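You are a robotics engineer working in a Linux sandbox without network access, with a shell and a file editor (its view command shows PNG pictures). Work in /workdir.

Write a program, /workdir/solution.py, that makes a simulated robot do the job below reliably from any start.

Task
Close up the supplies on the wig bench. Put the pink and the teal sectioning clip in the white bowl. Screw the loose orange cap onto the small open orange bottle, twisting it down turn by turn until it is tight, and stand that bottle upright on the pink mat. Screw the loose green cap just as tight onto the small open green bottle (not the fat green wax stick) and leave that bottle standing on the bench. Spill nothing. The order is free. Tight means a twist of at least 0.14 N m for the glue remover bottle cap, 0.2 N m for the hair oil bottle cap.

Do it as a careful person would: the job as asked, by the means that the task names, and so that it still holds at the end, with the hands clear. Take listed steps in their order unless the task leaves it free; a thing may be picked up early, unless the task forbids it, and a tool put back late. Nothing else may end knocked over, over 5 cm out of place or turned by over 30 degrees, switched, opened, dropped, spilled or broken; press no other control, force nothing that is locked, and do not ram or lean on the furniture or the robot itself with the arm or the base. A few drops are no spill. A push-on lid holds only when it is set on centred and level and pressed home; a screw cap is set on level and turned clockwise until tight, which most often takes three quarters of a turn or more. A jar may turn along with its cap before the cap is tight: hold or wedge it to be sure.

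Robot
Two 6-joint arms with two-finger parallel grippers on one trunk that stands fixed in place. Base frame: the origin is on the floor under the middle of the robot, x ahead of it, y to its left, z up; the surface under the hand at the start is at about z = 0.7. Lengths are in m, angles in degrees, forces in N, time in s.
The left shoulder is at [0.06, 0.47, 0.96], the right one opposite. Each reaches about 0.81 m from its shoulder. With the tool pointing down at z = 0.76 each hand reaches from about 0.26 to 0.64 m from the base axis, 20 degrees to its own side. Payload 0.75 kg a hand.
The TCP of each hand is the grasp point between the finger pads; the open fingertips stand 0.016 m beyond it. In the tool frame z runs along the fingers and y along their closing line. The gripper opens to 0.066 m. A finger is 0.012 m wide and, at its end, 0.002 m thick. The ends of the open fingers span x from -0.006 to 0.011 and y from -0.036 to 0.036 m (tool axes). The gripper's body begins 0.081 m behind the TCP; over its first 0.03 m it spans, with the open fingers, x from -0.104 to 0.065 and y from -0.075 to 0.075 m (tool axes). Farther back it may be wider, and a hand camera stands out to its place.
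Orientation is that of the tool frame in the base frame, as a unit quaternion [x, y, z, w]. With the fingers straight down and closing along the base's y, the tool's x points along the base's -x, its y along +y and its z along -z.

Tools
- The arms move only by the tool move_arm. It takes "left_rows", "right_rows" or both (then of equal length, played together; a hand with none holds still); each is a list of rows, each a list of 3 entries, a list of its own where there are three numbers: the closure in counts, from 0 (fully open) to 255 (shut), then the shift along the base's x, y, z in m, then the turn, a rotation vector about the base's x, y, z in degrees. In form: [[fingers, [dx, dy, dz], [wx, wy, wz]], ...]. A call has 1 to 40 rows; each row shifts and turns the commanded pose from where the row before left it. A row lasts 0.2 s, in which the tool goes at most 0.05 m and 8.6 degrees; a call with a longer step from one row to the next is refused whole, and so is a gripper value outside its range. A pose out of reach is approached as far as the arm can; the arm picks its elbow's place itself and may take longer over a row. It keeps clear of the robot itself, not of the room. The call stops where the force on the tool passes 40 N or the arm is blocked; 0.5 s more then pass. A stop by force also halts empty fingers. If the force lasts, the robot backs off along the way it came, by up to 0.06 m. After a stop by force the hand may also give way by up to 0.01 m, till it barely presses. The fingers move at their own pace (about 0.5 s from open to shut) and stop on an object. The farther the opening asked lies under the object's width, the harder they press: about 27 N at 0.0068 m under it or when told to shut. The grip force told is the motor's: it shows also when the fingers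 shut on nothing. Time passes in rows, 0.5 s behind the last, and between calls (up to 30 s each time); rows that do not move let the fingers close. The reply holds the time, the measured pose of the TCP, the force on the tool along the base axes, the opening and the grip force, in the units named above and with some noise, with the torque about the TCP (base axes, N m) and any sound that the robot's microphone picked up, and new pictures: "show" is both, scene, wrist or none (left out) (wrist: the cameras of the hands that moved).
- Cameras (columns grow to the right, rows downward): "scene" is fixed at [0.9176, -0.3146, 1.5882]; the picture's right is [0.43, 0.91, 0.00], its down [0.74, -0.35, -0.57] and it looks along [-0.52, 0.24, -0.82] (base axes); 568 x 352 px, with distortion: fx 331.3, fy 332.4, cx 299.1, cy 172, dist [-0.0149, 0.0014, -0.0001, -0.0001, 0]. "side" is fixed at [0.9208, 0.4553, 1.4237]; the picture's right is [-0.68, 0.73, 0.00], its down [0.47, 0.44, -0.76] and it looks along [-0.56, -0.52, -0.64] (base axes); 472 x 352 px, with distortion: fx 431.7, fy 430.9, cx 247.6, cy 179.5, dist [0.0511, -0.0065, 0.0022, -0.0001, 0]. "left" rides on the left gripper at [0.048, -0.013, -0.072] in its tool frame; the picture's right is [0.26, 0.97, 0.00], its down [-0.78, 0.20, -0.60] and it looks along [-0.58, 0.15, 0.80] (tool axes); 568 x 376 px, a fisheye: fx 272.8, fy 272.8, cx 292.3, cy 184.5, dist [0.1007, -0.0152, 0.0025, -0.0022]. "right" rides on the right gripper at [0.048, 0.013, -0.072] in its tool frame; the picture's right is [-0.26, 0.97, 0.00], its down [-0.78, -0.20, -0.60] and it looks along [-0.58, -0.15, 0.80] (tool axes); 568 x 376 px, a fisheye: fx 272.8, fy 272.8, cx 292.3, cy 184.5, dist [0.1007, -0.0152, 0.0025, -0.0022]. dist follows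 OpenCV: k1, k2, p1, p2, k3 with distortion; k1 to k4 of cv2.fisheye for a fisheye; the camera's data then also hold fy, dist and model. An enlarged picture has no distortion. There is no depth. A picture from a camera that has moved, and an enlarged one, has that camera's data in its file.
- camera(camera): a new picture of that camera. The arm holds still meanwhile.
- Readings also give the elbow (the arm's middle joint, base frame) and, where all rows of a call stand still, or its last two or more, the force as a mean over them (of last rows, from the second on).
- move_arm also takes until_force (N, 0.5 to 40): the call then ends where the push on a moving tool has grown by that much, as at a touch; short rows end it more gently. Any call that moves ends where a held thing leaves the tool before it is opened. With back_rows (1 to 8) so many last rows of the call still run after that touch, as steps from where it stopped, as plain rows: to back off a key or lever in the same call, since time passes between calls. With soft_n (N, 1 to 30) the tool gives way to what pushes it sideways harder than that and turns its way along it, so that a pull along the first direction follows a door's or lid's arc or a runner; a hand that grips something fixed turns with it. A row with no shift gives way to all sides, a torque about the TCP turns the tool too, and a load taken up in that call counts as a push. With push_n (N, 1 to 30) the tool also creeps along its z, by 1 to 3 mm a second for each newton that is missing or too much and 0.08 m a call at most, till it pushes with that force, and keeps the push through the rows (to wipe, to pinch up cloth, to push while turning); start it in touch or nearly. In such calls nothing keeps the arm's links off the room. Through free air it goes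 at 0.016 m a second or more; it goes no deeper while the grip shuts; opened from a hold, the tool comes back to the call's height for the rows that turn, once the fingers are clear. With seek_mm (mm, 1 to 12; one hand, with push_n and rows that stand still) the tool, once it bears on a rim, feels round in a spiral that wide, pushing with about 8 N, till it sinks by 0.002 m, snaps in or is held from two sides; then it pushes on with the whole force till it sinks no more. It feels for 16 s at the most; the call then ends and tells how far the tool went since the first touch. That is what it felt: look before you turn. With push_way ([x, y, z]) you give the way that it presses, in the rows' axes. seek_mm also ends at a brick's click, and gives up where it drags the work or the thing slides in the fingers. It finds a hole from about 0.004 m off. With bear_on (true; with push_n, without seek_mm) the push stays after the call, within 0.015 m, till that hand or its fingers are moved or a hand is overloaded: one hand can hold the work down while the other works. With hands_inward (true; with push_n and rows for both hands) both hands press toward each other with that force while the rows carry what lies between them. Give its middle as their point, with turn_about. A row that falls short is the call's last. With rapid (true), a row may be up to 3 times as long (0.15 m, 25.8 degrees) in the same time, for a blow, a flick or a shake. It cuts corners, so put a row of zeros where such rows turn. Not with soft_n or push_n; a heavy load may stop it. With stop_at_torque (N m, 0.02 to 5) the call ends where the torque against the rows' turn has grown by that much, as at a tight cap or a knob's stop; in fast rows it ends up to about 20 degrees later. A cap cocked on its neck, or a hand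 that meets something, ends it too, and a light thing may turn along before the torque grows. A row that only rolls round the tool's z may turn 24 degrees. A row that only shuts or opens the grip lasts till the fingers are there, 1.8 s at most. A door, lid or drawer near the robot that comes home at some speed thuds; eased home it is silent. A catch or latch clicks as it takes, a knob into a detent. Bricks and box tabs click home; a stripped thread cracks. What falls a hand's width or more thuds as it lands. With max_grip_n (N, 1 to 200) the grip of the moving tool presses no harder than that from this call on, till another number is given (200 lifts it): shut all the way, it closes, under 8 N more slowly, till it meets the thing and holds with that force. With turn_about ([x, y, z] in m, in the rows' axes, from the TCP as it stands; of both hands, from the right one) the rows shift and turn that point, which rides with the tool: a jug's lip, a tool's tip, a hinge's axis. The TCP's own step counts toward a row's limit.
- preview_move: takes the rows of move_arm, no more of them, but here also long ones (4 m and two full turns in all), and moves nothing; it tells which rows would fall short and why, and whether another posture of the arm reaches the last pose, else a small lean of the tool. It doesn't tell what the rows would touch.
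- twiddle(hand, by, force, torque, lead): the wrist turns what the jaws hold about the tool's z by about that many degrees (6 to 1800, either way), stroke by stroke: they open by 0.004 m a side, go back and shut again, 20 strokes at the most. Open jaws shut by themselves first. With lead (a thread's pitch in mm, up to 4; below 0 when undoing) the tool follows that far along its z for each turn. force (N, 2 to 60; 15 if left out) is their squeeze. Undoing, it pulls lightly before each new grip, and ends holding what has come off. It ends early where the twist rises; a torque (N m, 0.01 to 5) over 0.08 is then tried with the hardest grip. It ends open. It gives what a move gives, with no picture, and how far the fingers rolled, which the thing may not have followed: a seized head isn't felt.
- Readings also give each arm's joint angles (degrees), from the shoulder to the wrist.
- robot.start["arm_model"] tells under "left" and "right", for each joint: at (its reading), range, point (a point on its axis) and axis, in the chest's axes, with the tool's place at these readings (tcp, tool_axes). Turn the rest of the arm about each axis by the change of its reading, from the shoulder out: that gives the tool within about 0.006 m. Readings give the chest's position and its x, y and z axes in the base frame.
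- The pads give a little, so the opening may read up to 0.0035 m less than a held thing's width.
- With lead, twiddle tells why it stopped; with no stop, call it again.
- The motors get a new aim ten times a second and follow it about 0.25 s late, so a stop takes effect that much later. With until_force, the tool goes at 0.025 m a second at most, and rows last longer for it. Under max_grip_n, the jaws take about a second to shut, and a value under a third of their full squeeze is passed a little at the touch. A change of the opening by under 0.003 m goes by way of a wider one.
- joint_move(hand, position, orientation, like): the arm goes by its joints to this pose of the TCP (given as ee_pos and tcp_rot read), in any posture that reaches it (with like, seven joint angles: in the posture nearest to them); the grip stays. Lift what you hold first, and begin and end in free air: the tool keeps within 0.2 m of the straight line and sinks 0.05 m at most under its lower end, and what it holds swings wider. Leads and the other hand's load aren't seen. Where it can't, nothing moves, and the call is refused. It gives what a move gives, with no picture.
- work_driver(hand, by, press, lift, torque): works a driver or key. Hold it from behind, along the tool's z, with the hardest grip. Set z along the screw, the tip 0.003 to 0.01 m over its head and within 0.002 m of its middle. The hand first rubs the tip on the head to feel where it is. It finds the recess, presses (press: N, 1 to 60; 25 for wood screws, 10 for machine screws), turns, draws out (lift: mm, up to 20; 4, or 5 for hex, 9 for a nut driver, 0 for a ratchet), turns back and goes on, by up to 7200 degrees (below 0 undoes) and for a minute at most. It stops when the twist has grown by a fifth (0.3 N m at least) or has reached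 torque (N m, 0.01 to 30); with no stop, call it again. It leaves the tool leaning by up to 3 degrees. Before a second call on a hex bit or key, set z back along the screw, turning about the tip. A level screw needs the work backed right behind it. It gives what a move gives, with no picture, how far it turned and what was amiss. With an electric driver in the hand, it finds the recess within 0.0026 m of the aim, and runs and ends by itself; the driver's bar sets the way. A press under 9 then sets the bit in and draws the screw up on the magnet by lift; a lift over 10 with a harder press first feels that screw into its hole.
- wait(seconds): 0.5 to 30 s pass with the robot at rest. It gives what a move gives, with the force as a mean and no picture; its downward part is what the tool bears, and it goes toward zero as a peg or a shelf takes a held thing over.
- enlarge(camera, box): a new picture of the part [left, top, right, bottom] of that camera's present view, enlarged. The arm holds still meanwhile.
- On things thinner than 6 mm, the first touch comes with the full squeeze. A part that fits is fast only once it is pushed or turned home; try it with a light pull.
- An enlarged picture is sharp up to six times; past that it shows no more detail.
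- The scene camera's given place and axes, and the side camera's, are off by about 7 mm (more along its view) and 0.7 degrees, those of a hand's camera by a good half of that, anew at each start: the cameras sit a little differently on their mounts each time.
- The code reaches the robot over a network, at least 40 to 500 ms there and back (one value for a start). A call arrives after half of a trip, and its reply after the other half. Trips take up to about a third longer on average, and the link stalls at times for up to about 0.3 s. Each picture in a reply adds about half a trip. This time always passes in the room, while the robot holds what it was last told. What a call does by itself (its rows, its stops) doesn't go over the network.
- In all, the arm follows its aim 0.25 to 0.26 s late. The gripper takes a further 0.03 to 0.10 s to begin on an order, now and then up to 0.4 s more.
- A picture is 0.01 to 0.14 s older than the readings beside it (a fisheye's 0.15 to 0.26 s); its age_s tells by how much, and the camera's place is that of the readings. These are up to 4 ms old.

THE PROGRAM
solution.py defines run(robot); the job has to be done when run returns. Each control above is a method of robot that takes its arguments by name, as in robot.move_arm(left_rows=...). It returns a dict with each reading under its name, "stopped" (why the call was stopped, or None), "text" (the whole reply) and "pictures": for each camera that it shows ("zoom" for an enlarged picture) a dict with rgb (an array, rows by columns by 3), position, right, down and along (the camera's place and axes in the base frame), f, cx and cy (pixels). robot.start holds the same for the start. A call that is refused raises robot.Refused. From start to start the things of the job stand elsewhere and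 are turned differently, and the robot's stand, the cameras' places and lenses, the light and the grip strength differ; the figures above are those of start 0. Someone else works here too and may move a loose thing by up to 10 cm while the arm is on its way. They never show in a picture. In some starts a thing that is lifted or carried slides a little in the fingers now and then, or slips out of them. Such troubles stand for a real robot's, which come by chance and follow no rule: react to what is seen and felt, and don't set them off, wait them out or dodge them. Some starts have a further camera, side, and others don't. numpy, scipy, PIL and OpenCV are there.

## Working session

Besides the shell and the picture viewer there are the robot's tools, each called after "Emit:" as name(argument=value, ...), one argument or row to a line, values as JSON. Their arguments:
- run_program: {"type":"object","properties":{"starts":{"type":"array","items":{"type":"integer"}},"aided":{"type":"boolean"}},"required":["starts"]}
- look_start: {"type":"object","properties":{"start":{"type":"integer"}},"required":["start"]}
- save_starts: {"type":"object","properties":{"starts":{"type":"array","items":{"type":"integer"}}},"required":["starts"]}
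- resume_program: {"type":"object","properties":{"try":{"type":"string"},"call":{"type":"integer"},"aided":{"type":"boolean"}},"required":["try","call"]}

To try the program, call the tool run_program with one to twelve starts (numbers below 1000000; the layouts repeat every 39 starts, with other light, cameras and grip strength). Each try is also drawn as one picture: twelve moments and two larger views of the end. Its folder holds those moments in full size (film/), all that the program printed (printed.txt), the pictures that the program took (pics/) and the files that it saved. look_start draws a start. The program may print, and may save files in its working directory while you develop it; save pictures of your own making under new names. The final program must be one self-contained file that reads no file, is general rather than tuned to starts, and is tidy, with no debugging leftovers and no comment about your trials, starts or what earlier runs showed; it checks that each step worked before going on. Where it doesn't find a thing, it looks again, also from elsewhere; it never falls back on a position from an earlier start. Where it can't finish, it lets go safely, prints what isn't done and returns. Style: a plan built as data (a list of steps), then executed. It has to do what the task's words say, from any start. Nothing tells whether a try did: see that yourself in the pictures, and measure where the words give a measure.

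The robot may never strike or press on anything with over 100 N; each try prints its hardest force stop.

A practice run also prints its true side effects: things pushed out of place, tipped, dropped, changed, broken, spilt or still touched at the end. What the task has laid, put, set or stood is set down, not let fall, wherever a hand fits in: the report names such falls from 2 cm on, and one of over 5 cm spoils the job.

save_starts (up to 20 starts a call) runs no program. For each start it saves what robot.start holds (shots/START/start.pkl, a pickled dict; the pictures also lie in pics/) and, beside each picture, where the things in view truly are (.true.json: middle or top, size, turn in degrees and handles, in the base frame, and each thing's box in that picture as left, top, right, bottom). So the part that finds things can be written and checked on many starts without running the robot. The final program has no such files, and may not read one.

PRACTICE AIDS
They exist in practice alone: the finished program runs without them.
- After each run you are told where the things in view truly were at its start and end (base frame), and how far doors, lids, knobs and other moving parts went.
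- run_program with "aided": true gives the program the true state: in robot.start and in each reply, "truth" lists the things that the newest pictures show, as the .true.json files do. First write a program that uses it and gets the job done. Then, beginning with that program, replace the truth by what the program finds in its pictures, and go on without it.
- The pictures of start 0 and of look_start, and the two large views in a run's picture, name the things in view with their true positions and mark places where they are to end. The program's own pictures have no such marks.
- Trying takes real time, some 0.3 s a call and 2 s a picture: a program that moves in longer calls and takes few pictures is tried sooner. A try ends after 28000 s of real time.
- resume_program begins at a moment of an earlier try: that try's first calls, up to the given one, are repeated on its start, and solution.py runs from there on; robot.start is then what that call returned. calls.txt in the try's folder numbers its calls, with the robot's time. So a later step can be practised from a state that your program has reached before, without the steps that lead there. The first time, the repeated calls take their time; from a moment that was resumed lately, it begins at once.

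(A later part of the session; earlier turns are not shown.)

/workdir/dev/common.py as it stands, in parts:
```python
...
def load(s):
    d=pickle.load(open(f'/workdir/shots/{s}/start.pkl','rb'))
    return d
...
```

Emit:
run_program(
  starts=[200,203,206,209,212,215,218,221,224,227,230,233],
)

```text
start 200: the program ran to its end; ended at 699 s after 612 calls; force stops 0; side effects: none; picture: runs/037_start200/film.png
truly, at the start (base frame, m): sectioning clip middle [0.4, 0.327, 0.705], turned 37.0 degrees; tint bowl middle [0.256, 0.002, 0.729], turned 128.0 degrees; sectioning clip middle [0.312, -0.226, 0.705], turned -174.0 degrees; glue remover bottle middle [0.544, 0.261, 0.746], turned -50.0 degrees; heat mat top [0.63, -0.12, 0.703], turned 82.0 degrees; hair oil bottle middle [0.483, 0.053, 0.746], turned -62.0 degrees; pink clip jaw middle [0.4, 0.327, 0.712], turned to -0.0 degrees (shut 0.0, open 28.0); wax stick cap middle [0.66, 0.33, 0.806], turned -78.0 degrees; black clip jaw middle [0.518, 0.36, 0.712], turned to -0.0 degrees (shut 0.0, open 28.0); sectioning clip middle [0.519, 0.36, 0.705], turned -1.0 degrees; green hair wax stick middle [0.66, 0.33, 0.758], turned -78.0 degrees; teal clip jaw middle [0.313, -0.226, 0.712], turned to -0.0 degrees (shut 0.0, open 28.0); tint brush middle [0.483, 0.575, 0.703], turned -87.0 degrees; glue remover bottle cap middle [0.59, 0.18, 0.708], turned -90.0 degrees; green wax stick twist base middle [0.66, 0.33, 0.706], turned to -0.0 degrees (shut 0.0, open 540.0); lace glue bottle cap middle [0.7, 0.5, 0.788], turned -95.0 degrees
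truly, at the end (base frame, m): sectioning clip middle [0.246, -0.003, 0.734], turned -14.0 degrees; tint bowl middle [0.255, 0.003, 0.729], turned 129.0 degrees; sectioning clip middle [0.266, 0.011, 0.734], turned 164.0 degrees; glue remover bottle middle [0.628, -0.122, 0.749], turned -54.0 degrees; heat mat top [0.63, -0.12, 0.703], turned 82.0 degrees; hair oil bottle middle [0.439, 0.046, 0.746], turned -64.0 degrees; hot comb cord middle [0.44, -0.314, 0.717]; hot comb dial middle [0.504, -0.326, 0.733], turned to 0.0 degrees (shut 0.0, open 240.0); electric hot comb middle [0.509, -0.344, 0.716], turned -90.0 degrees; black clip jaw middle [0.518, 0.36, 0.712], turned to -0.0 degrees (shut 0.0, open 28.0); sectioning clip middle [0.519, 0.36, 0.705], turned -1.0 degrees; wax stick cap middle [0.66, 0.33, 0.806], turned -78.0 degrees; tint brush middle [0.483, 0.575, 0.703], turned -87.0 degrees; green hair wax stick middle [0.66, 0.33, 0.758], turned -78.0 degrees; hair oil bottle cap middle [0.439, 0.046, 0.789], turned 22.0 degrees; hot comb plug middle [0.55, -0.6, 0.742], turned -90.0 degrees
truly, parts that move: pink clip jaw turns from 0 (shut) to 28 (open) degrees: -0 at the start, -0 to -0 on the way, -0 at the end; black clip jaw turns from 0 (shut) to 28 (open) degrees: -0 at the start, -0 to -0 on the way, -0 at the end; teal clip jaw turns from 0 (shut) to 28 (open) degrees: -0 at the start, -0 to -0 on the way, -0 at the end; green wax stick twist base turns from 0 (shut) to 540 (open) degrees: -0 at the start, -0 to -0 on the way, -0 at the end; hot comb dial turns from 0 (shut) to 240 (open) degrees: 0 at the start, 0 to 0 on the way, 0 at the end; dryer switch slides from 0 (shut) to 12 (open) mm: 0 at the start, 0 to 0 on the way, 0 at the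 end; tweezers arm turns from 0 (shut) to 6 (open) degrees: -0 at the start, -0 to -0 on the way, -0 at the end
Trying to screw the orange cap tight: joint_move was refused: it found no way there; nothing moved.
Done: put the pink clip in the bowl.
Done: put the teal clip in the bowl.
Done: screw the orange cap tight.
Done: stand the orange bottle on the mat.
Done: screw the green cap tight.
Done: leave the green bottle standing near its place.
Twist measured on the orange cap: 0.23 N m.
Twist measured on the green cap: 0.33 N m.

start 203: the program ran to its end; ended at 728 s after 670 calls; force stops 0; side effects: none; picture: runs/037_start203/film.png
truly, at the start (base frame, m): sectioning clip middle [0.433, -0.202, 0.705], turned 6.0 degrees; tint bowl middle [0.315, -0.406, 0.729], turned 154.0 degrees; sectioning clip middle [0.293, -0.586, 0.705], turned -171.0 degrees; glue remover bottle middle [0.603, -0.177, 0.746], turned -116.0 degrees; heat mat top [0.68, -0.57, 0.703], turned 82.0 degrees; hair oil bottle middle [0.525, -0.4, 0.746], turned 143.0 degrees; pink clip jaw middle [0.432, -0.203, 0.712], turned to -0.0 degrees (shut 0.0, open 28.0); tint brush middle [0.533, 0.125, 0.703], turned -87.0 degrees; black clip jaw middle [0.568, -0.09, 0.712], turned to -0.0 degrees (shut 0.0, open 28.0); sectioning clip middle [0.569, -0.09, 0.705], turned -1.0 degrees; teal clip jaw middle [0.294, -0.586, 0.712], turned to -0.0 degrees (shut 0.0, open 28.0); sponge middle [0.615, 0.15, 0.716]; wax stick cap middle [0.71, -0.12, 0.806], turned -78.0 degrees; tail comb middle [0.685, 0.062, 0.702], turned -90.0 degrees; green hair wax stick middle [0.71, -0.12, 0.758], turned -78.0 degrees; lace glue bottle cap middle [0.75, 0.05, 0.788], turned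 -95.0 degrees
truly, at the end (base frame, m): sectioning clip middle [0.31, -0.417, 0.734], turned 13.0 degrees; tint bowl middle [0.315, -0.406, 0.729], turned 154.0 degrees; sectioning clip middle [0.321, -0.395, 0.734], turned -170.0 degrees; glue remover bottle middle [0.672, -0.561, 0.749], turned -148.0 degrees; heat mat top [0.68, -0.57, 0.703], turned 82.0 degrees; hair oil bottle middle [0.529, -0.393, 0.746], turned 143.0 degrees; hair oil bottle cap middle [0.529, -0.393, 0.789], turned 4.0 degrees; teal clip jaw middle [0.318, -0.396, 0.74], turned to -0.0 degrees (shut 0.0, open 28.0); pink clip jaw middle [0.312, -0.416, 0.74], turned to -0.0 degrees (shut 0.0, open 28.0); kitchen scale tare button middle [0.514, 0.595, 0.799], slid to -0.0 (shut 0.0, open 0.002); lid middle [0.7, 0.37, 0.828], turned -90.0 degrees; clay mask jar middle [0.7, 0.37, 0.805], turned -90.0 degrees; glue remover bottle cap middle [0.672, -0.561, 0.791], turned 1.0 degrees; kitchen scale middle [0.6, 0.65, 0.789], turned -90.0 degrees; sponge middle [0.615, 0.15, 0.716]; tint brush middle [0.533, 0.125, 0.703], turned -87.0 degrees
truly, parts that move: pink clip jaw turns from 0 (shut) to 28 (open) degrees: -0 at the start, -0 to -0 on the way, -0 at the end; black clip jaw turns from 0 (shut) to 28 (open) degrees: -0 at the start, -0 to -0 on the way, -0 at the end; teal clip jaw turns from 0 (shut) to 28 (open) degrees: -0 at the start, -0 to -0 on the way, -0 at the end; kitchen scale tare button slides from 0 (shut) to 2 (open) mm: -0 at the start, -0 to -0 on the way, -0 at the end; dial turns from 0 (shut) to 355 (open) degrees: 0 at the start, 0 to 0 on the way, 0 at the end; green wax stick twist base turns from 0 (shut) to 540 (open) degrees: -0 at the start, -0 to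 -0 on the way, -0 at the end; hot comb dial turns from 0 (shut) to 240 (open) degrees: 0 at the start, 0 to 0 on the way, 0 at the end; spray trigger turns from 0 (shut) to 22 (open) degrees: -0 at the start, -0 to -0 on the way, -0 at the end
Done: put the pink clip in the bowl.
Done: put the teal clip in the bowl.
Done: screw the orange cap tight.
Done: stand the orange bottle on the mat.
Done: screw the green cap tight.
Done: leave the green bottle standing near its place.
Twist measured on the orange cap: 0.23 N m.
Twist measured on the green cap: 0.31 N m.

start 206: the program ran to its end; ended at 798 s after 658 calls; force stops 0; side effects: none; picture: runs/037_start206/film.png
truly, at the start (base frame, m): sectioning clip middle [0.339, 0.124, 0.705], turned -171.0 degrees; tint bowl middle [0.299, 0.004, 0.729], turned 178.0 degrees; sectioning clip middle [0.276, -0.172, 0.705], turned -77.0 degrees; glue remover bottle middle [0.476, 0.144, 0.746], turned -146.0 degrees; heat mat top [0.63, -0.12, 0.703], turned 82.0 degrees; hair oil bottle middle [0.509, 0.072, 0.746], turned -104.0 degrees; pink clip jaw middle [0.34, 0.124, 0.712], turned to -0.0 degrees (shut 0.0, open 28.0); teal clip jaw middle [0.276, -0.172, 0.712], turned to -0.0 degrees (shut 0.0, open 28.0); black clip jaw middle [0.519, 0.359, 0.712], turned to -0.0 degrees (shut 0.0, open 28.0); wax stick cap middle [0.66, 0.33, 0.806], turned -78.0 degrees; sectioning clip middle [0.519, 0.359, 0.705], turned -1.0 degrees; glue remover bottle cap middle [0.59, 0.18, 0.708], turned -90.0 degrees; hair oil bottle cap middle [0.58, 0.1, 0.708], turned -90.0 degrees; green hair wax stick middle [0.66, 0.33, 0.758], turned -78.0 degrees; hot comb cord middle [0.485, -0.221, 0.716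]
truly, at the end (base frame, m): sectioning clip middle [0.312, 0.003, 0.734], turned 118.0 degrees; tint bowl middle [0.299, 0.005, 0.729], turned 178.0 degrees; sectioning clip middle [0.289, 0.007, 0.733], turned -63.0 degrees; glue remover bottle middle [0.631, -0.13, 0.749], turned -173.0 degrees; heat mat top [0.63, -0.12, 0.703], turned 82.0 degrees; hair oil bottle middle [0.474, 0.055, 0.746], turned -123.0 degrees; hot comb dial middle [0.501, -0.325, 0.732], turned to 0.0 degrees (shut 0.0, open 240.0); electric hot comb middle [0.507, -0.344, 0.716], turned -90.0 degrees; black clip jaw middle [0.519, 0.359, 0.712], turned to -0.0 degrees (shut 0.0, open 28.0); wax stick cap middle [0.66, 0.33, 0.806], turned -78.0 degrees; sectioning clip middle [0.519, 0.359, 0.705], turned -1.0 degrees; hot comb cord middle [0.485, -0.221, 0.716]; green hair wax stick middle [0.66, 0.33, 0.758], turned -78.0 degrees; hair oil bottle cap middle [0.474, 0.055, 0.789], turned 9.0 degrees; tint brush middle [0.483, 0.575, 0.703], turned -87.0 degrees; hot comb plug middle [0.55, -0.6, 0.742], turned -90.0 degrees
truly, parts that move: pink clip jaw turns from 0 (shut) to 28 (open) degrees: -0 at the start, -0 to -0 on the way, -0 at the end; teal clip jaw turns from 0 (shut) to 28 (open) degrees: -0 at the start, -0 to -0 on the way, -0 at the end; black clip jaw turns from 0 (shut) to 28 (open) degrees: -0 at the start, -0 to -0 on the way, -0 at the end; green wax stick twist base turns from 0 (shut) to 540 (open) degrees: -0 at the start, -0 to -0 on the way, -0 at the end; hot comb dial turns from 0 (shut) to 240 (open) degrees: 0 at the start, 0 to 0 on the way, 0 at the end; dryer switch slides from 0 (shut) to 12 (open) mm: 0 at the start, 0 to 0 on the way, 0 at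 the end; tweezers arm turns from 0 (shut) to 6 (open) degrees: -0 at the start, -0 to -0 on the way, -0 at the end
Trying to screw the orange cap tight: the green bottle has slid in the fingers.
Done: put the pink clip in the bowl.
Done: put the teal clip in the bowl.
Done: screw the orange cap tight.
Done: stand the orange bottle on the mat.
Done: screw the green cap tight.
Done: leave the green bottle standing near its place.
Twist measured on the orange cap: 0.22 N m.
Twist measured on the green cap: 0.33 N m.

start 209: the program ran to its end; ended at 790 s after 616 calls; force stops 0; side effects: none; picture: runs/037_start209/film.png
truly, at the start (base frame, m): sectioning clip middle [0.303, -0.161, 0.705], turned -165.0 degrees; tint bowl middle [0.397, -0.383, 0.729], turned 51.0 degrees; sectioning clip middle [0.286, -0.638, 0.705], turned -79.0 degrees; glue remover bottle middle [0.571, -0.207, 0.746], turned 122.0 degrees; heat mat top [0.68, -0.57, 0.703], turned 82.0 degrees; hair oil bottle middle [0.573, -0.365, 0.746], turned 67.0 degrees; pink clip jaw middle [0.303, -0.161, 0.712], turned to -0.0 degrees (shut 0.0, open 28.0); sectioning clip middle [0.569, -0.09, 0.705], turned -1.0 degrees; black clip jaw middle [0.568, -0.09, 0.712], turned to -0.0 degrees (shut 0.0, open 28.0); tint brush middle [0.533, 0.125, 0.703], turned -87.0 degrees; teal clip jaw middle [0.286, -0.638, 0.712], turned to -0.0 degrees (shut 0.0, open 28.0); hot comb cord middle [0.535, -0.671, 0.716]; hair oil bottle cap middle [0.63, -0.35, 0.708], turned -90.0 degrees
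truly, at the end (base frame, m): sectioning clip middle [0.409, -0.388, 0.734], turned -164.0 degrees; tint bowl middle [0.4, -0.382, 0.729], turned 52.0 degrees; sectioning clip middle [0.386, -0.375, 0.735], turned 16.0 degrees; glue remover bottle middle [0.676, -0.554, 0.749], turned 94.0 degrees; heat mat top [0.68, -0.57, 0.703], turned 82.0 degrees; hair oil bottle middle [0.569, -0.369, 0.746], turned 58.0 degrees; teal clip jaw middle [0.389, -0.375, 0.741], turned to -0.0 degrees (shut 0.0, open 28.0); pink clip jaw middle [0.407, -0.389, 0.74], turned to -0.0 degrees (shut 0.0, open 28.0); hair oil bottle cap middle [0.569, -0.369, 0.789], turned 3.0 degrees; kitchen scale tare button middle [0.514, 0.595, 0.799], slid to -0.0 (shut 0.0, open 0.002); lid middle [0.7, 0.37, 0.828], turned -90.0 degrees; clay mask jar middle [0.7, 0.37, 0.805], turned -90.0 degrees; dial middle [0.71, 0.51, 0.828], turned to 0.0 degrees (shut 0.0, open 355.0); glue remover bottle cap middle [0.676, -0.554, 0.791], turned 2.0 degrees; kitchen timer middle [0.71, 0.51, 0.797], turned -90.0 degrees; sponge middle [0.615, 0.15, 0.716]
truly, parts that move: pink clip jaw turns from 0 (shut) to 28 (open) degrees: -0 at the start, -0 to -0 on the way, -0 at the end; black clip jaw turns from 0 (shut) to 28 (open) degrees: -0 at the start, -0 to -0 on the way, -0 at the end; teal clip jaw turns from 0 (shut) to 28 (open) degrees: -0 at the start, -0 to -0 on the way, -0 at the end; dial turns from 0 (shut) to 355 (open) degrees: 0 at the start, 0 to 0 on the way, 0 at the end; kitchen scale tare button slides from 0 (shut) to 2 (open) mm: -0 at the start, -0 to -0 on the way, -0 at the end; green wax stick twist base turns from 0 (shut) to 540 (open) degrees: -0 at the start, -0 to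 -0 on the way, -0 at the end; hot comb dial turns from 0 (shut) to 240 (open) degrees: 0 at the start, 0 to 0 on the way, 0 at the end; tweezers arm turns from 0 (shut) to 6 (open) degrees: -0 at the start, -0 to -0 on the way, -0 at the end
Done: put the pink clip in the bowl.
Done: put the teal clip in the bowl.
Done: screw the orange cap tight.
Done: stand the orange bottle on the mat.
Done: screw the green cap tight.
Done: leave the green bottle standing near its place.
Twist measured on the orange cap: 0.22 N m.
Twist measured on the green cap: 0.31 N m.

start 212: the program ran to its end; ended at 793 s after 641 calls; force stops 0; side effects: none; picture: runs/037_start212/film.png
truly, at the start (base frame, m): sectioning clip middle [0.255, 0.27, 0.705], turned 180.0 degrees; tint bowl middle [0.279, 0.018, 0.729], turned -1.0 degrees; sectioning clip middle [0.323, -0.216, 0.705], turned -140.0 degrees; glue remover bottle middle [0.557, 0.225, 0.746], turned 177.0 degrees; heat mat top [0.63, -0.12, 0.703], turned 82.0 degrees; hair oil bottle middle [0.473, 0.068, 0.746], turned -102.0 degrees; pink clip jaw middle [0.256, 0.27, 0.712], turned to -0.0 degrees (shut 0.0, open 28.0); teal clip jaw middle [0.323, -0.216, 0.712], turned to -0.0 degrees (shut 0.0, open 28.0); hot comb cord middle [0.449, -0.282, 0.717]; hair oil bottle cap middle [0.58, 0.1, 0.708], turned -90.0 degrees; glue remover bottle cap middle [0.59, 0.18, 0.708], turned -90.0 degrees; black clip jaw middle [0.519, 0.359, 0.712], turned to -0.0 degrees (shut 0.0, open 28.0); sectioning clip middle [0.519, 0.359, 0.705], turned -1.0 degrees; wax stick cap middle [0.66, 0.33, 0.806], turned -78.0 degrees
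truly, at the end (base frame, m): sectioning clip middle [0.292, 0.013, 0.734], turned 106.0 degrees; tint bowl middle [0.279, 0.018, 0.729], turned -1.0 degrees; sectioning clip middle [0.267, 0.023, 0.734], turned -76.0 degrees; glue remover bottle middle [0.619, -0.128, 0.749], turned 167.0 degrees; heat mat top [0.63, -0.12, 0.703], turned 82.0 degrees; hair oil bottle middle [0.477, 0.067, 0.746], turned -100.0 degrees; hot comb dial middle [0.5, -0.325, 0.732], turned to 0.0 degrees (shut 0.0, open 240.0); hot comb cord middle [0.447, -0.282, 0.717]; electric hot comb middle [0.507, -0.343, 0.716], turned -90.0 degrees; black clip jaw middle [0.519, 0.359, 0.712], turned to -0.0 degrees (shut 0.0, open 28.0); sectioning clip middle [0.519, 0.359, 0.705], turned -1.0 degrees; wax stick cap middle [0.66, 0.33, 0.806], turned -78.0 degrees; tint brush middle [0.483, 0.575, 0.703], turned -87.0 degrees; green hair wax stick middle [0.66, 0.33, 0.758], turned -78.0 degrees; hair oil bottle cap middle [0.477, 0.067, 0.789], turned 17.0 degrees; glue remover bottle cap middle [0.619, -0.128, 0.791], turned -86.0 degrees
truly, parts that move: pink clip jaw turns from 0 (shut) to 28 (open) degrees: -0 at the start, -0 to -0 on the way, -0 at the end; teal clip jaw turns from 0 (shut) to 28 (open) degrees: -0 at the start, -0 to -0 on the way, -0 at the end; black clip jaw turns from 0 (shut) to 28 (open) degrees: -0 at the start, -0 to -0 on the way, -0 at the end; hot comb dial turns from 0 (shut) to 240 (open) degrees: 0 at the start, 0 to 0 on the way, 0 at the end; green wax stick twist base turns from 0 (shut) to 540 (open) degrees: -0 at the start, -0 to -0 on the way, -0 at the end; dryer switch slides from 0 (shut) to 12 (open) mm: 0 at the start, 0 to 0 on the way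, 0 at the end; tweezers arm turns from 0 (shut) to 6 (open) degrees: -0 at the start, -0 to -0 on the way, -0 at the end
Trying to put the pink clip in the bowl: the pink clip does not show where it should be.
Done: put the pink clip in the bowl.
Done: put the teal clip in the bowl.
Done: screw the orange cap tight.
Done: stand the orange bottle on the mat.
Done: screw the green cap tight.
Done: leave the green bottle standing near its place.
Twist measured on the orange cap: 0.24 N m.
Twist measured on the green cap: 0.34 N m.

start 215: the program ran to its end; ended at 714 s after 641 calls; force stops 0; side effects: none; picture: runs/037_start215/film.png
truly, at the start (base frame, m): sectioning clip middle [0.427, 0.272, 0.705], turned 137.0 degrees; tint bowl middle [0.252, -0.012, 0.729], turned -85.0 degrees; sectioning clip middle [0.306, -0.158, 0.705], turned -1.0 degrees; glue remover bottle middle [0.487, 0.124, 0.746], turned 95.0 degrees; heat mat top [0.63, -0.12, 0.703], turned 82.0 degrees; hair oil bottle middle [0.476, 0.04, 0.746], turned -103.0 degrees; pink clip jaw middle [0.427, 0.272, 0.712], turned to -0.0 degrees (shut 0.0, open 28.0); black clip jaw middle [0.519, 0.359, 0.712], turned to -0.0 degrees (shut 0.0, open 28.0); glue remover bottle cap middle [0.59, 0.18, 0.708], turned -90.0 degrees; sectioning clip middle [0.519, 0.359, 0.705], turned -1.0 degrees; wax stick cap middle [0.66, 0.33, 0.806], turned -78.0 degrees; hair oil bottle cap middle [0.58, 0.1, 0.708], turned -90.0 degrees; green hair wax stick middle [0.66, 0.33, 0.758], turned -78.0 degrees; teal clip jaw middle [0.305, -0.158, 0.712], turned to -0.0 degrees (shut 0.0, open 28.0); green wax stick twist base middle [0.66, 0.33, 0.706], turned to -0.0 degrees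 (shut 0.0, open 540.0); hot comb cord middle [0.441, -0.254, 0.72]
truly, at the end (base frame, m): sectioning clip middle [0.272, -0.019, 0.735], turned 100.0 degrees; tint bowl middle [0.254, -0.013, 0.729], turned -85.0 degrees; sectioning clip middle [0.256, 0.006, 0.735], turned -153.0 degrees; glue remover bottle middle [0.619, -0.111, 0.749], turned 106.0 degrees; heat mat top [0.63, -0.12, 0.703], turned 82.0 degrees; hair oil bottle middle [0.426, 0.023, 0.746], turned -110.0 degrees; hair oil bottle cap middle [0.426, 0.023, 0.789], turned -12.0 degrees; pink clip jaw middle [0.271, -0.017, 0.741], turned to -0.0 degrees (shut 0.0, open 28.0); teal clip jaw middle [0.254, 0.003, 0.741], turned to -0.0 degrees (shut 0.0, open 28.0); hot comb cord middle [0.441, -0.254, 0.719]; hot comb dial middle [0.502, -0.325, 0.732], turned to 0.0 degrees (shut 0.0, open 240.0); electric hot comb middle [0.508, -0.343, 0.716], turned -89.0 degrees; glue remover bottle cap middle [0.619, -0.111, 0.791], turned -73.0 degrees; black clip jaw middle [0.519, 0.359, 0.712], turned to -0.0 degrees (shut 0.0, open 28.0); sectioning clip middle [0.519, 0.359, 0.705], turned -1.0 degrees; wax stick cap middle [0.66, 0.33, 0.806], turned -78.0 degrees
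truly, parts that move: pink clip jaw turns from 0 (shut) to 28 (open) degrees: -0 at the start, -0 to -0 on the way, -0 at the end; black clip jaw turns from 0 (shut) to 28 (open) degrees: -0 at the start, -0 to -0 on the way, -0 at the end; teal clip jaw turns from 0 (shut) to 28 (open) degrees: -0 at the start, -0 to -0 on the way, -0 at the end; green wax stick twist base turns from 0 (shut) to 540 (open) degrees: -0 at the start, -0 to -0 on the way, -0 at the end; hot comb dial turns from 0 (shut) to 240 (open) degrees: 0 at the start, 0 to 0 on the way, 0 at the end; dryer switch slides from 0 (shut) to 12 (open) mm: 0 at the start, 0 to 0 on the way, 0 at the end; tweezers arm turns from 0 (shut) to 6 (open) degrees: -0 at the start, -0 to -0 on the way, -0 at the end
Done: put the pink clip in the bowl.
Done: put the teal clip in the bowl.
Done: screw the orange cap tight.
Done: stand the orange bottle on the mat.
Done: screw the green cap tight.
Done: leave the green bottle standing near its place.
Twist measured on the orange cap: 0.24 N m.
Twist measured on the green cap: 0.31 N m.

start 218: the program ran to its end; ended at 694 s after 673 calls; force stops 0; side effects: none; picture: runs/037_start218/film.png
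truly, at the start (base frame, m): sectioning clip middle [0.408, 0.151, 0.705], turned 169.0 degrees; tint bowl middle [0.254, -0.025, 0.729], turned -31.0 degrees; sectioning clip middle [0.264, -0.292, 0.705], turned -69.0 degrees; glue remover bottle middle [0.541, 0.127, 0.746], turned -138.0 degrees; heat mat top [0.63, -0.17, 0.703], turned 82.0 degrees; hair oil bottle middle [0.47, 0.001, 0.746], turned -139.0 degrees; pink clip jaw middle [0.408, 0.151, 0.712], turned to -0.0 degrees (shut 0.0, open 28.0); teal clip jaw middle [0.264, -0.292, 0.712], turned to -0.0 degrees (shut 0.0, open 28.0); hot comb cord middle [0.484, -0.273, 0.716]; black clip jaw middle [0.519, 0.309, 0.712], turned to -0.0 degrees (shut 0.0, open 28.0); sectioning clip middle [0.519, 0.309, 0.705], turned -1.0 degrees; glue remover bottle cap middle [0.59, 0.13, 0.708], turned -90.0 degrees; hair oil bottle cap middle [0.58, 0.05, 0.708], turned -90.0 degrees; wax stick cap middle [0.66, 0.28, 0.806], turned -78.0 degrees; hot comb dial middle [0.503, -0.375, 0.732], turned to 0.0 degrees (shut 0.0, open 240.0); electric hot comb middle [0.509, -0.393, 0.716], turned -89.0 degrees
truly, at the end (base frame, m): sectioning clip middle [0.264, -0.033, 0.734], turned 88.0 degrees; tint bowl middle [0.254, -0.025, 0.729], turned -31.0 degrees; sectioning clip middle [0.248, -0.016, 0.734], turned -106.0 degrees; glue remover bottle middle [0.623, -0.178, 0.749], turned -147.0 degrees; heat mat top [0.63, -0.17, 0.703], turned 82.0 degrees; hair oil bottle middle [0.45, 0.036, 0.746], turned -139.0 degrees; hot comb dial middle [0.503, -0.375, 0.732], turned to 0.0 degrees (shut 0.0, open 240.0); electric hot comb middle [0.509, -0.393, 0.716], turned -89.0 degrees; hot comb cord middle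 [0.484, -0.273, 0.716]; black clip jaw middle [0.519, 0.309, 0.712], turned to -0.0 degrees (shut 0.0, open 28.0); sectioning clip middle [0.519, 0.309, 0.705], turned -1.0 degrees; tint brush middle [0.483, 0.525, 0.703], turned -87.0 degrees; wax stick cap middle [0.66, 0.28, 0.806], turned -78.0 degrees; glue remover bottle cap middle [0.623, -0.178, 0.791], turned -64.0 degrees; green hair wax stick middle [0.66, 0.28, 0.758], turned -78.0 degrees; hair oil bottle cap middle [0.45, 0.036, 0.789], turned 12.0 degrees
truly, parts that move: pink clip jaw turns from 0 (shut) to 28 (open) degrees: -0 at the start, -0 to -0 on the way, -0 at the end; teal clip jaw turns from 0 (shut) to 28 (open) degrees: -0 at the start, -0 to -0 on the way, -0 at the end; black clip jaw turns from 0 (shut) to 28 (open) degrees: -0 at the start, -0 to -0 on the way, -0 at the end; hot comb dial turns from 0 (shut) to 240 (open) degrees: 0 at the start, 0 to 0 on the way, 0 at the end; green wax stick twist base turns from 0 (shut) to 540 (open) degrees: -0 at the start, -0 to -0 on the way, -0 at the end; dryer switch slides from 0 (shut) to 12 (open) mm: 0 at the start, 0 to 0 on the way, 0 at the end; tweezers arm turns from 0 (shut) to 6 (open) degrees: -0 at the start, -0 to -0 on the way, -0 at the end
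Trying to put the pink clip in the bowl: the pink clip does not show where it should be.
Done: put the pink clip in the bowl.
Done: put the teal clip in the bowl.
Done: screw the orange cap tight.
Done: stand the orange bottle on the mat.
Done: screw the green cap tight.
Done: leave the green bottle standing near its place.
Twist measured on the orange cap: 0.21 N m.
Twist measured on the green cap: 0.27 N m.

start 221: the program ran to its end; ended at 800 s after 598 calls; force stops 0; side effects: none; picture: runs/037_start221/film.png
truly, at the start (base frame, m): sectioning clip middle [0.376, 0.191, 0.705], turned 167.0 degrees; tint bowl middle [0.305, 0.064, 0.729], turned -173.0 degrees; sectioning clip middle [0.292, -0.296, 0.705], turned -151.0 degrees; glue remover bottle middle [0.44, 0.125, 0.746], turned -91.0 degrees; heat mat top [0.58, -0.17, 0.703], turned 82.0 degrees; hair oil bottle middle [0.464, 0.031, 0.746], turned 143.0 degrees; pink clip jaw middle [0.376, 0.191, 0.712], turned to -0.0 degrees (shut 0.0, open 28.0); wax stick cap middle [0.61, 0.28, 0.806], turned -78.0 degrees; black clip jaw middle [0.469, 0.309, 0.712], turned to -0.0 degrees (shut 0.0, open 28.0); teal clip jaw middle [0.292, -0.295, 0.712], turned to -0.0 degrees (shut 0.0, open 28.0); sectioning clip middle [0.469, 0.309, 0.705], turned -1.0 degrees; glue remover bottle cap middle [0.54, 0.13, 0.708], turned -90.0 degrees; green hair wax stick middle [0.61, 0.28, 0.758], turned -78.0 degrees; hair oil bottle cap middle [0.53, 0.05, 0.708], turned -90.0 degrees; hot comb cord middle [0.397, -0.37, 0.718]; hot comb dial middle [0.454, -0.376, 0.733], turned to 0.0 degrees (shut 0.0, open 240.0)
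truly, at the end (base frame, m): sectioning clip middle [0.315, 0.064, 0.733], turned 131.0 degrees; tint bowl middle [0.305, 0.064, 0.729], turned -173.0 degrees; sectioning clip middle [0.295, 0.064, 0.733], turned -47.0 degrees; glue remover bottle middle [0.58, -0.177, 0.749], turned -148.0 degrees; heat mat top [0.58, -0.17, 0.703], turned 82.0 degrees; hair oil bottle middle [0.349, -0.031, 0.746], turned 143.0 degrees; hot comb dial middle [0.454, -0.376, 0.733], turned to 0.0 degrees (shut 0.0, open 240.0); hot comb cord middle [0.395, -0.368, 0.718]; electric hot comb middle [0.459, -0.394, 0.716], turned -90.0 degrees; wax stick cap middle [0.61, 0.28, 0.806], turned -78.0 degrees; black clip jaw middle [0.469, 0.309, 0.712], turned to -0.0 degrees (shut 0.0, open 28.0); sectioning clip middle [0.469, 0.309, 0.705], turned -1.0 degrees; tint brush middle [0.433, 0.525, 0.703], turned -87.0 degrees; glue remover bottle cap middle [0.58, -0.177, 0.791], turned -90.0 degrees; green hair wax stick middle [0.61, 0.28, 0.758], turned -78.0 degrees; lace glue bottle cap middle [0.65, 0.45, 0.788], turned -95.0 degrees
truly, parts that move: pink clip jaw turns from 0 (shut) to 28 (open) degrees: -0 at the start, -0 to -0 on the way, -0 at the end; black clip jaw turns from 0 (shut) to 28 (open) degrees: -0 at the start, -0 to -0 on the way, -0 at the end; teal clip jaw turns from 0 (shut) to 28 (open) degrees: -0 at the start, -0 to -0 on the way, -0 at the end; hot comb dial turns from 0 (shut) to 240 (open) degrees: 0 at the start, 0 to 0 on the way, 0 at the end; dryer switch slides from 0 (shut) to 12 (open) mm: 0 at the start, 0 to 0 on the way, 0 at the end; green wax stick twist base turns from 0 (shut) to 540 (open) degrees: -0 at the start, -0 to -0 on the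 way, -0 at the end; tweezers arm turns from 0 (shut) to 6 (open) degrees: -0 at the start, -0 to -0 on the way, -0 at the end
Done: put the pink clip in the bowl.
Done: put the teal clip in the bowl.
Done: screw the orange cap tight.
Done: stand the orange bottle on the mat.
Done: screw the green cap tight.
Done: leave the green bottle standing near its place.
Twist measured on the orange cap: 0.24 N m.
Twist measured on the green cap: 0.33 N m.

start 224: the program ran to its end; ended at 708 s after 585 calls; force stops 0; side effects: none; picture: runs/037_start224/film.png
truly, at the start (base frame, m): sectioning clip middle [0.461, 0.047, 0.705], turned -94.0 degrees; tint bowl middle [0.252, 0.075, 0.729], turned -98.0 degrees; sectioning clip middle [0.302, -0.087, 0.705], turned -113.0 degrees; glue remover bottle middle [0.503, 0.227, 0.746], turned 62.0 degrees; heat mat top [0.63, -0.12, 0.703], turned 82.0 degrees; hair oil bottle middle [0.522, 0.029, 0.746], turned -38.0 degrees; teal clip jaw middle [0.302, -0.087, 0.712], turned to -0.0 degrees (shut 0.0, open 28.0); hot comb cord middle [0.486, -0.22, 0.717]; pink clip jaw middle [0.461, 0.047, 0.712], turned to -0.0 degrees (shut 0.0, open 28.0); black clip jaw middle [0.519, 0.359, 0.712], turned to -0.0 degrees (shut 0.0, open 28.0); sectioning clip middle [0.519, 0.359, 0.705], turned -1.0 degrees; wax stick cap middle [0.66, 0.33, 0.806], turned -78.0 degrees; glue remover bottle cap middle [0.59, 0.18, 0.708], turned -90.0 degrees; hair oil bottle cap middle [0.58, 0.1, 0.708], turned -90.0 degrees; hot comb dial middle [0.504, -0.325, 0.732], turned to 0.0 degrees (shut 0.0, open 240.0); green hair wax stick middle [0.66, 0.33, 0.758], turned -78.0 degrees
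truly, at the end (base frame, m): sectioning clip middle [0.256, 0.084, 0.733], turned -71.0 degrees; tint bowl middle [0.252, 0.076, 0.729], turned -98.0 degrees; sectioning clip middle [0.247, 0.063, 0.734], turned 124.0 degrees; glue remover bottle middle [0.619, -0.12, 0.749], turned 25.0 degrees; heat mat top [0.63, -0.12, 0.703], turned 82.0 degrees; hair oil bottle middle [0.462, 0.067, 0.746], turned -40.0 degrees; hot comb dial middle [0.504, -0.325, 0.732], turned to 0.0 degrees (shut 0.0, open 240.0); electric hot comb middle [0.51, -0.343, 0.716], turned -89.0 degrees; black clip jaw middle [0.519, 0.359, 0.712], turned to -0.0 degrees (shut 0.0, open 28.0); sectioning clip middle [0.519, 0.359, 0.705], turned -1.0 degrees; hot comb cord middle [0.486, -0.22, 0.716]; wax stick cap middle [0.66, 0.33, 0.806], turned -78.0 degrees; hair oil bottle cap middle [0.462, 0.067, 0.789], turned -20.0 degrees; tint brush middle [0.483, 0.575, 0.703], turned -87.0 degrees; pink clip jaw middle [0.255, 0.082, 0.739], turned to -0.0 degrees (shut 0.0, open 28.0); hot comb plug middle [0.55, -0.6, 0.742], turned -90.0 degrees
truly, parts that move: teal clip jaw turns from 0 (shut) to 28 (open) degrees: -0 at the start, -0 to -0 on the way, -0 at the end; pink clip jaw turns from 0 (shut) to 28 (open) degrees: -0 at the start, -0 to -0 on the way, -0 at the end; black clip jaw turns from 0 (shut) to 28 (open) degrees: -0 at the start, -0 to -0 on the way, -0 at the end; hot comb dial turns from 0 (shut) to 240 (open) degrees: 0 at the start, 0 to 0 on the way, 0 at the end; dryer switch slides from 0 (shut) to 12 (open) mm: 0 at the start, 0 to 0 on the way, 0 at the end; green wax stick twist base turns from 0 (shut) to 540 (open) degrees: -0 at the start, -0 to -0 on the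 way, -0 at the end; tweezers arm turns from 0 (shut) to 6 (open) degrees: -0 at the start, -0 to -0 on the way, -0 at the end
Done: put the pink clip in the bowl.
Done: put the teal clip in the bowl.
Done: screw the orange cap tight.
Done: stand the orange bottle on the mat.
Done: screw the green cap tight.
Done: leave the green bottle standing near its place.
Twist measured on the orange cap: 0.23 N m.
Twist measured on the green cap: 0.34 N m.

start 227: the program ran to its end; ended at 712 s after 639 calls; force stops 0; side effects: none; picture: runs/037_start227/film.png
truly, at the start (base frame, m): sectioning clip middle [0.322, 0.194, 0.705], turned -142.0 degrees; tint bowl middle [0.373, 0.089, 0.729], turned 127.0 degrees; sectioning clip middle [0.403, -0.074, 0.705], turned 28.0 degrees; glue remover bottle middle [0.32, 0.343, 0.746], turned 120.0 degrees; heat mat top [0.672, 0.219, 0.703], turned 127.0 degrees; hair oil bottle middle [0.453, 0.213, 0.746], turned 74.0 degrees; wax stick cap middle [0.375, 0.559, 0.806], turned -33.0 degrees; teal clip jaw middle [0.403, -0.074, 0.712], turned to -0.0 degrees (shut 0.0, open 28.0); pink clip jaw middle [0.323, 0.194, 0.712], turned to -0.0 degrees (shut 0.0, open 28.0); green hair wax stick middle [0.375, 0.559, 0.758], turned -33.0 degrees; black clip jaw middle [0.254, 0.479, 0.712], turned to -0.0 degrees (shut 0.0, open 28.0); sectioning clip middle [0.254, 0.48, 0.705], turned 44.0 degrees; glue remover bottle cap middle [0.431, 0.403, 0.708], turned -45.0 degrees; green wax stick twist base middle [0.375, 0.559, 0.706], turned to -0.0 degrees (shut 0.0, open 540.0); spray trigger middle [0.439, 0.712, 0.847], turned to -0.0 degrees (shut 0.0, open 22.0); lace glue bottle cap middle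 [0.283, 0.707, 0.788], turned -50.0 degrees
truly, at the end (base frame, m): sectioning clip middle [0.385, 0.092, 0.734], turned 135.0 degrees; tint bowl middle [0.372, 0.09, 0.729], turned 127.0 degrees; sectioning clip middle [0.361, 0.085, 0.734], turned -33.0 degrees; glue remover bottle middle [0.649, 0.255, 0.749], turned 118.0 degrees; heat mat top [0.672, 0.219, 0.703], turned 127.0 degrees; hair oil bottle middle [0.447, 0.212, 0.746], turned 69.0 degrees; hair oil bottle cap middle [0.447, 0.212, 0.789], turned 21.0 degrees; wax stick cap middle [0.375, 0.559, 0.806], turned -33.0 degrees; green hair wax stick middle [0.375, 0.559, 0.758], turned -33.0 degrees; black clip jaw middle [0.254, 0.479, 0.712], turned to -0.0 degrees (shut 0.0, open 28.0); sectioning clip middle [0.254, 0.48, 0.705], turned 44.0 degrees; glue remover bottle cap middle [0.649, 0.255, 0.791], turned 54.0 degrees; pink clip jaw middle [0.383, 0.093, 0.74], turned to -0.0 degrees (shut 0.0, open 28.0); green wax stick twist base middle [0.375, 0.559, 0.706], turned to -0.0 degrees (shut 0.0, open 540.0); teal clip jaw middle [0.364, 0.086, 0.739], turned to -0.0 degrees (shut 0.0, open 28.0); spray trigger middle [0.439, 0.712, 0.847], turned to -0.0 degrees (shut 0.0, open 22.0)
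truly, parts that move: teal clip jaw turns from 0 (shut) to 28 (open) degrees: -0 at the start, -0 to -0 on the way, -0 at the end; pink clip jaw turns from 0 (shut) to 28 (open) degrees: -0 at the start, -0 to -0 on the way, -0 at the end; black clip jaw turns from 0 (shut) to 28 (open) degrees: -0 at the start, -0 to -0 on the way, -0 at the end; green wax stick twist base turns from 0 (shut) to 540 (open) degrees: -0 at the start, -0 to -0 on the way, -0 at the end; spray trigger turns from 0 (shut) to 22 (open) degrees: -0 at the start, -0 to -0 on the way, -0 at the end; hot comb dial turns from 0 (shut) to 240 (open) degrees: 0 at the start, 0 to 0 on the way, 0 at the end; dryer switch slides from 0 (shut) to 12 (open) mm: 0 at the start, 0 to 0 on the way, 0 at the end; tweezers arm turns from 0 (shut) to 6 (open) degrees: -0 at the start, -0 to -0 on the way, -0 at the end
Done: put the pink clip in the bowl.
Done: put the teal clip in the bowl.
Done: screw the orange cap tight.
Done: stand the orange bottle on the mat.
Done: screw the green cap tight.
Done: leave the green bottle standing near its place.
Twist measured on the orange cap: 0.26 N m.
Twist measured on the green cap: 0.30 N m.

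start 230: the program ran to its end; ended at 630 s after 612 calls; force stops 0; side effects: none; picture: runs/037_start230/film.png
truly, at the start (base frame, m): sectioning clip middle [0.399, 0.26, 0.705], turned 77.0 degrees; tint bowl middle [0.292, 0.066, 0.729], turned -58.0 degrees; sectioning clip middle [0.293, -0.075, 0.705], turned -178.0 degrees; glue remover bottle middle [0.524, 0.137, 0.746], turned 74.0 degrees; heat mat top [0.63, -0.12, 0.703], turned 82.0 degrees; hair oil bottle middle [0.493, 0.054, 0.746], turned -21.0 degrees; teal clip jaw middle [0.294, -0.075, 0.712], turned to -0.0 degrees (shut 0.0, open 28.0); pink clip jaw middle [0.399, 0.26, 0.712], turned to -0.0 degrees (shut 0.0, open 28.0); hot comb cord middle [0.458, -0.243, 0.717]; black clip jaw middle [0.518, 0.36, 0.712], turned to -0.0 degrees (shut 0.0, open 28.0); sectioning clip middle [0.519, 0.36, 0.705], turned -1.0 degrees; wax stick cap middle [0.66, 0.33, 0.806], turned -78.0 degrees; glue remover bottle cap middle [0.59, 0.18, 0.708], turned -90.0 degrees
truly, at the end (base frame, m): sectioning clip middle [0.303, 0.06, 0.733], turned 122.0 degrees; tint bowl middle [0.293, 0.061, 0.729], turned -52.0 degrees; sectioning clip middle [0.282, 0.061, 0.734], turned -49.0 degrees; glue remover bottle middle [0.62, -0.129, 0.749], turned -42.0 degrees; heat mat top [0.63, -0.12, 0.703], turned 82.0 degrees; hair oil bottle middle [0.399, -0.008, 0.746], turned -45.0 degrees; hot comb dial middle [0.501, -0.325, 0.732], turned to 0.0 degrees (shut 0.0, open 240.0); electric hot comb middle [0.507, -0.343, 0.716], turned -90.0 degrees; black clip jaw middle [0.518, 0.36, 0.712], turned to -0.0 degrees (shut 0.0, open 28.0); hot comb cord middle [0.458, -0.243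, 0.716]; sectioning clip middle [0.519, 0.36, 0.705], turned -1.0 degrees; wax stick cap middle [0.66, 0.33, 0.806], turned -78.0 degrees; green hair wax stick middle [0.66, 0.33, 0.758], turned -78.0 degrees; pink clip jaw middle [0.301, 0.061, 0.739], turned to -0.0 degrees (shut 0.0, open 28.0); tint brush middle [0.483, 0.575, 0.703], turned -87.0 degrees; teal clip jaw middle [0.284, 0.06, 0.74], turned to -0.0 degrees (shut 0.0, open 28.0)
truly, parts that move: teal clip jaw turns from 0 (shut) to 28 (open) degrees: -0 at the start, -0 to -0 on the way, -0 at the end; pink clip jaw turns from 0 (shut) to 28 (open) degrees: -0 at the start, -0 to -0 on the way, -0 at the end; black clip jaw turns from 0 (shut) to 28 (open) degrees: -0 at the start, -0 to -0 on the way, -0 at the end; hot comb dial turns from 0 (shut) to 240 (open) degrees: 0 at the start, 0 to 0 on the way, 0 at the end; green wax stick twist base turns from 0 (shut) to 540 (open) degrees: -0 at the start, -0 to -0 on the way, -0 at the end; tweezers arm turns from 0 (shut) to 6 (open) degrees: -0 at the start, -0 to -0 on the way, -0 at the end; dryer switch slides from 0 (shut) to 12 (open) mm: 0 at the start, 0 to 0 on the way, 0 at the end
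Done: put the pink clip in the bowl.
Done: put the teal clip in the bowl.
Done: screw the orange cap tight.
Done: stand the orange bottle on the mat.
Done: screw the green cap tight.
Done: leave the green bottle standing near its place.
Twist measured on the orange cap: 0.21 N m.
Twist measured on the green cap: 0.29 N m.

start 233: the program ran to its end; ended at 675 s after 631 calls; force stops 0; side effects: none; picture: runs/037_start233/film.png
truly, at the start (base frame, m): sectioning clip middle [0.363, 0.13, 0.705], turned 164.0 degrees; tint bowl middle [0.277, 0.014, 0.729], turned 87.0 degrees; sectioning clip middle [0.358, -0.092, 0.705], turned -177.0 degrees; glue remover bottle middle [0.537, 0.164, 0.746], turned -113.0 degrees; heat mat top [0.63, -0.12, 0.703], turned 82.0 degrees; hair oil bottle middle [0.456, 0.032, 0.746], turned 74.0 degrees; teal clip jaw middle [0.359, -0.092, 0.712], turned to -0.0 degrees (shut 0.0, open 28.0); hot comb cord middle [0.443, -0.277, 0.728]; pink clip jaw middle [0.363, 0.13, 0.712], turned to -0.0 degrees (shut 0.0, open 28.0); hot comb dial middle [0.503, -0.325, 0.732], turned to 0.0 degrees (shut 0.0, open 240.0); black clip jaw middle [0.519, 0.359, 0.712], turned to -0.0 degrees (shut 0.0, open 28.0); sectioning clip middle [0.519, 0.359, 0.705], turned -1.0 degrees; wax stick cap middle [0.66, 0.33, 0.806], turned -78.0 degrees; electric hot comb middle [0.509, -0.343, 0.716], turned -89.0 degrees; glue remover bottle cap middle [0.59, 0.18, 0.708], turned -90.0 degrees; green hair wax stick middle [0.66, 0.33, 0.758], turned -78.0 degrees
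truly, at the end (base frame, m): sectioning clip middle [0.295, 0.015, 0.735], turned 126.0 degrees; tint bowl middle [0.277, 0.014, 0.729], turned 88.0 degrees; sectioning clip middle [0.273, 0.004, 0.733], turned 121.0 degrees; glue remover bottle middle [0.624, -0.122, 0.749], turned -133.0 degrees; heat mat top [0.63, -0.12, 0.703], turned 82.0 degrees; hair oil bottle middle [0.464, 0.073, 0.746], turned 79.0 degrees; hot comb cord middle [0.444, -0.274, 0.728]; hot comb dial middle [0.503, -0.325, 0.732], turned to 0.0 degrees (shut 0.0, open 240.0); electric hot comb middle [0.509, -0.343, 0.716], turned -89.0 degrees; black clip jaw middle [0.519, 0.359, 0.712], turned to -0.0 degrees (shut 0.0, open 28.0); sectioning clip middle [0.519, 0.359, 0.705], turned -1.0 degrees; wax stick cap middle [0.66, 0.33, 0.806], turned -78.0 degrees; tint brush middle [0.483, 0.575, 0.703], turned -87.0 degrees; green hair wax stick middle [0.66, 0.33, 0.758], turned -78.0 degrees; hair oil bottle cap middle [0.464, 0.073, 0.789], turned 27.0 degrees; glue remover bottle cap middle [0.624, -0.122, 0.791], turned -77.0 degrees
truly, parts that move: teal clip jaw turns from 0 (shut) to 28 (open) degrees: -0 at the start, -0 to -0 on the way, -0 at the end; pink clip jaw turns from 0 (shut) to 28 (open) degrees: -0 at the start, -0 to -0 on the way, -0 at the end; hot comb dial turns from 0 (shut) to 240 (open) degrees: 0 at the start, 0 to 0 on the way, 0 at the end; black clip jaw turns from 0 (shut) to 28 (open) degrees: -0 at the start, -0 to -0 on the way, -0 at the end; green wax stick twist base turns from 0 (shut) to 540 (open) degrees: -0 at the start, -0 to -0 on the way, -0 at the end; dryer switch slides from 0 (shut) to 12 (open) mm: 0 at the start, 0 to 0 on the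 way, 0 at the end; tweezers arm turns from 0 (shut) to 6 (open) degrees: -0 at the start, -0 to -0 on the way, -0 at the end
Done: put the pink clip in the bowl.
Done: put the teal clip in the bowl.
Done: screw the orange cap tight.
Done: stand the orange bottle on the mat.
Done: screw the green cap tight.
Done: leave the green bottle standing near its place.
Twist measured on the orange cap: 0.25 N m.
Twist measured on the green cap: 0.33 N m.
```

```bash
cd /workdir && grep -n -A16 "def is_near_home\|def put_back\|def is_on_mat\|def stand_on_mat" solution.py; python - <<'E'
import json,glob
for f in sorted(glob.glob('shots/32/pics/*scene*.true.json')+glob.glob('shots/0/pics/*scene*.true.json')):
    d=json.load(open(f))
    for t in (d if isinstance(d,list) else d.get('things',d)):
        if 'mat' in json.dumps(t) or 'glue remover bottle"' in json.dumps(t): print(f,t)
E
ls runs/037_start227 runs/037_start227/film
```

```text
1729:    def stand_on_mat(self, bottle):
1730-        self.bring(bottle, self.planner.mat_spots(bottle))
1731-        self.eyes.bench.doubt_mat()
1732-        self.look_round()
1733-
1734:    def is_on_mat(self, bottle):
1735-        bench = self.eyes.bench
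1736-        return np.any(apart(bench.ground[bench.mat() > 0], bottle.pose.p) < 0.011)
1737-
1738:    def put_back(self, bottle):
1739-        self.bring(bottle, self.planner.spots(replace(bottle, pose=bottle.home), 0.03))
1740-
1741:    def is_near_home(self, bottle):
1742-        return apart(bottle.pose.p, bottle.home.p) < 0.2
1743-
1744-    def screw_on(self, cap, bottle, torque):
1745-        station = self.prepare(cap, bottle)
1746-        holder, twister = station.holder, station.twister
1747-        bottle.pose = Pose(bottle.pose.p, station.pose.R)
1748-        self.take(holder, bottle, SIDE_HOLD)
1749-        holder.press(0.008)
1750-        if not cap.base:
1751-            self.seat(twister, holder, cap)
1752-        self.tighten(twister, holder, cap, torque)
1753-        self.clear_hands()
1754-
1755-    def is_tight(self, cap, bottle, torque):
1756-        return cap.base is bottle and self.twists.get(cap, 0) >= torque
1757-
shots/0/pics/000_scene.true.json {'name': 'glue remover bottle', 'centre': [0.525, 0.075, 0.746], 'size': [0.034, 0.034, 0.093], 'yaw': 12.0, 'tilt': 0, 'foot_top_z': [0.7, 0.793], 'box': [355, 176, 368, 199]}
shots/0/pics/000_scene.true.json {'name': 'heat mat', 'top': [0.63, -0.17, 0.703], 'size': [0.31, 0.116], 'yaw': 82.0}
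shots/32/pics/000_scene.true.json {'name': 'glue remover bottle', 'centre': [0.32, 0.343, 0.746], 'size': [0.034, 0.034, 0.093], 'yaw': 120.0, 'tilt': 0, 'foot_top_z': [0.7, 0.793], 'box': [350, 136, 363, 159]}
shots/32/pics/000_scene.true.json {'name': 'heat mat', 'top': [0.672, 0.219, 0.703], 'size': [0.31, 0.116], 'yaw': 127.0}
runs/037_start227:
calls.txt
film
film.png
pics
printed.txt
solution.py

runs/037_start227/film:
00_0s.png
01_30s.png
02_64s.png
03_97s.png
04_143s.png
05_199s.png
06_250s.png
07_346s.png
08_453s.png
09_559s.png
10_656s.png
11_712s.png
```

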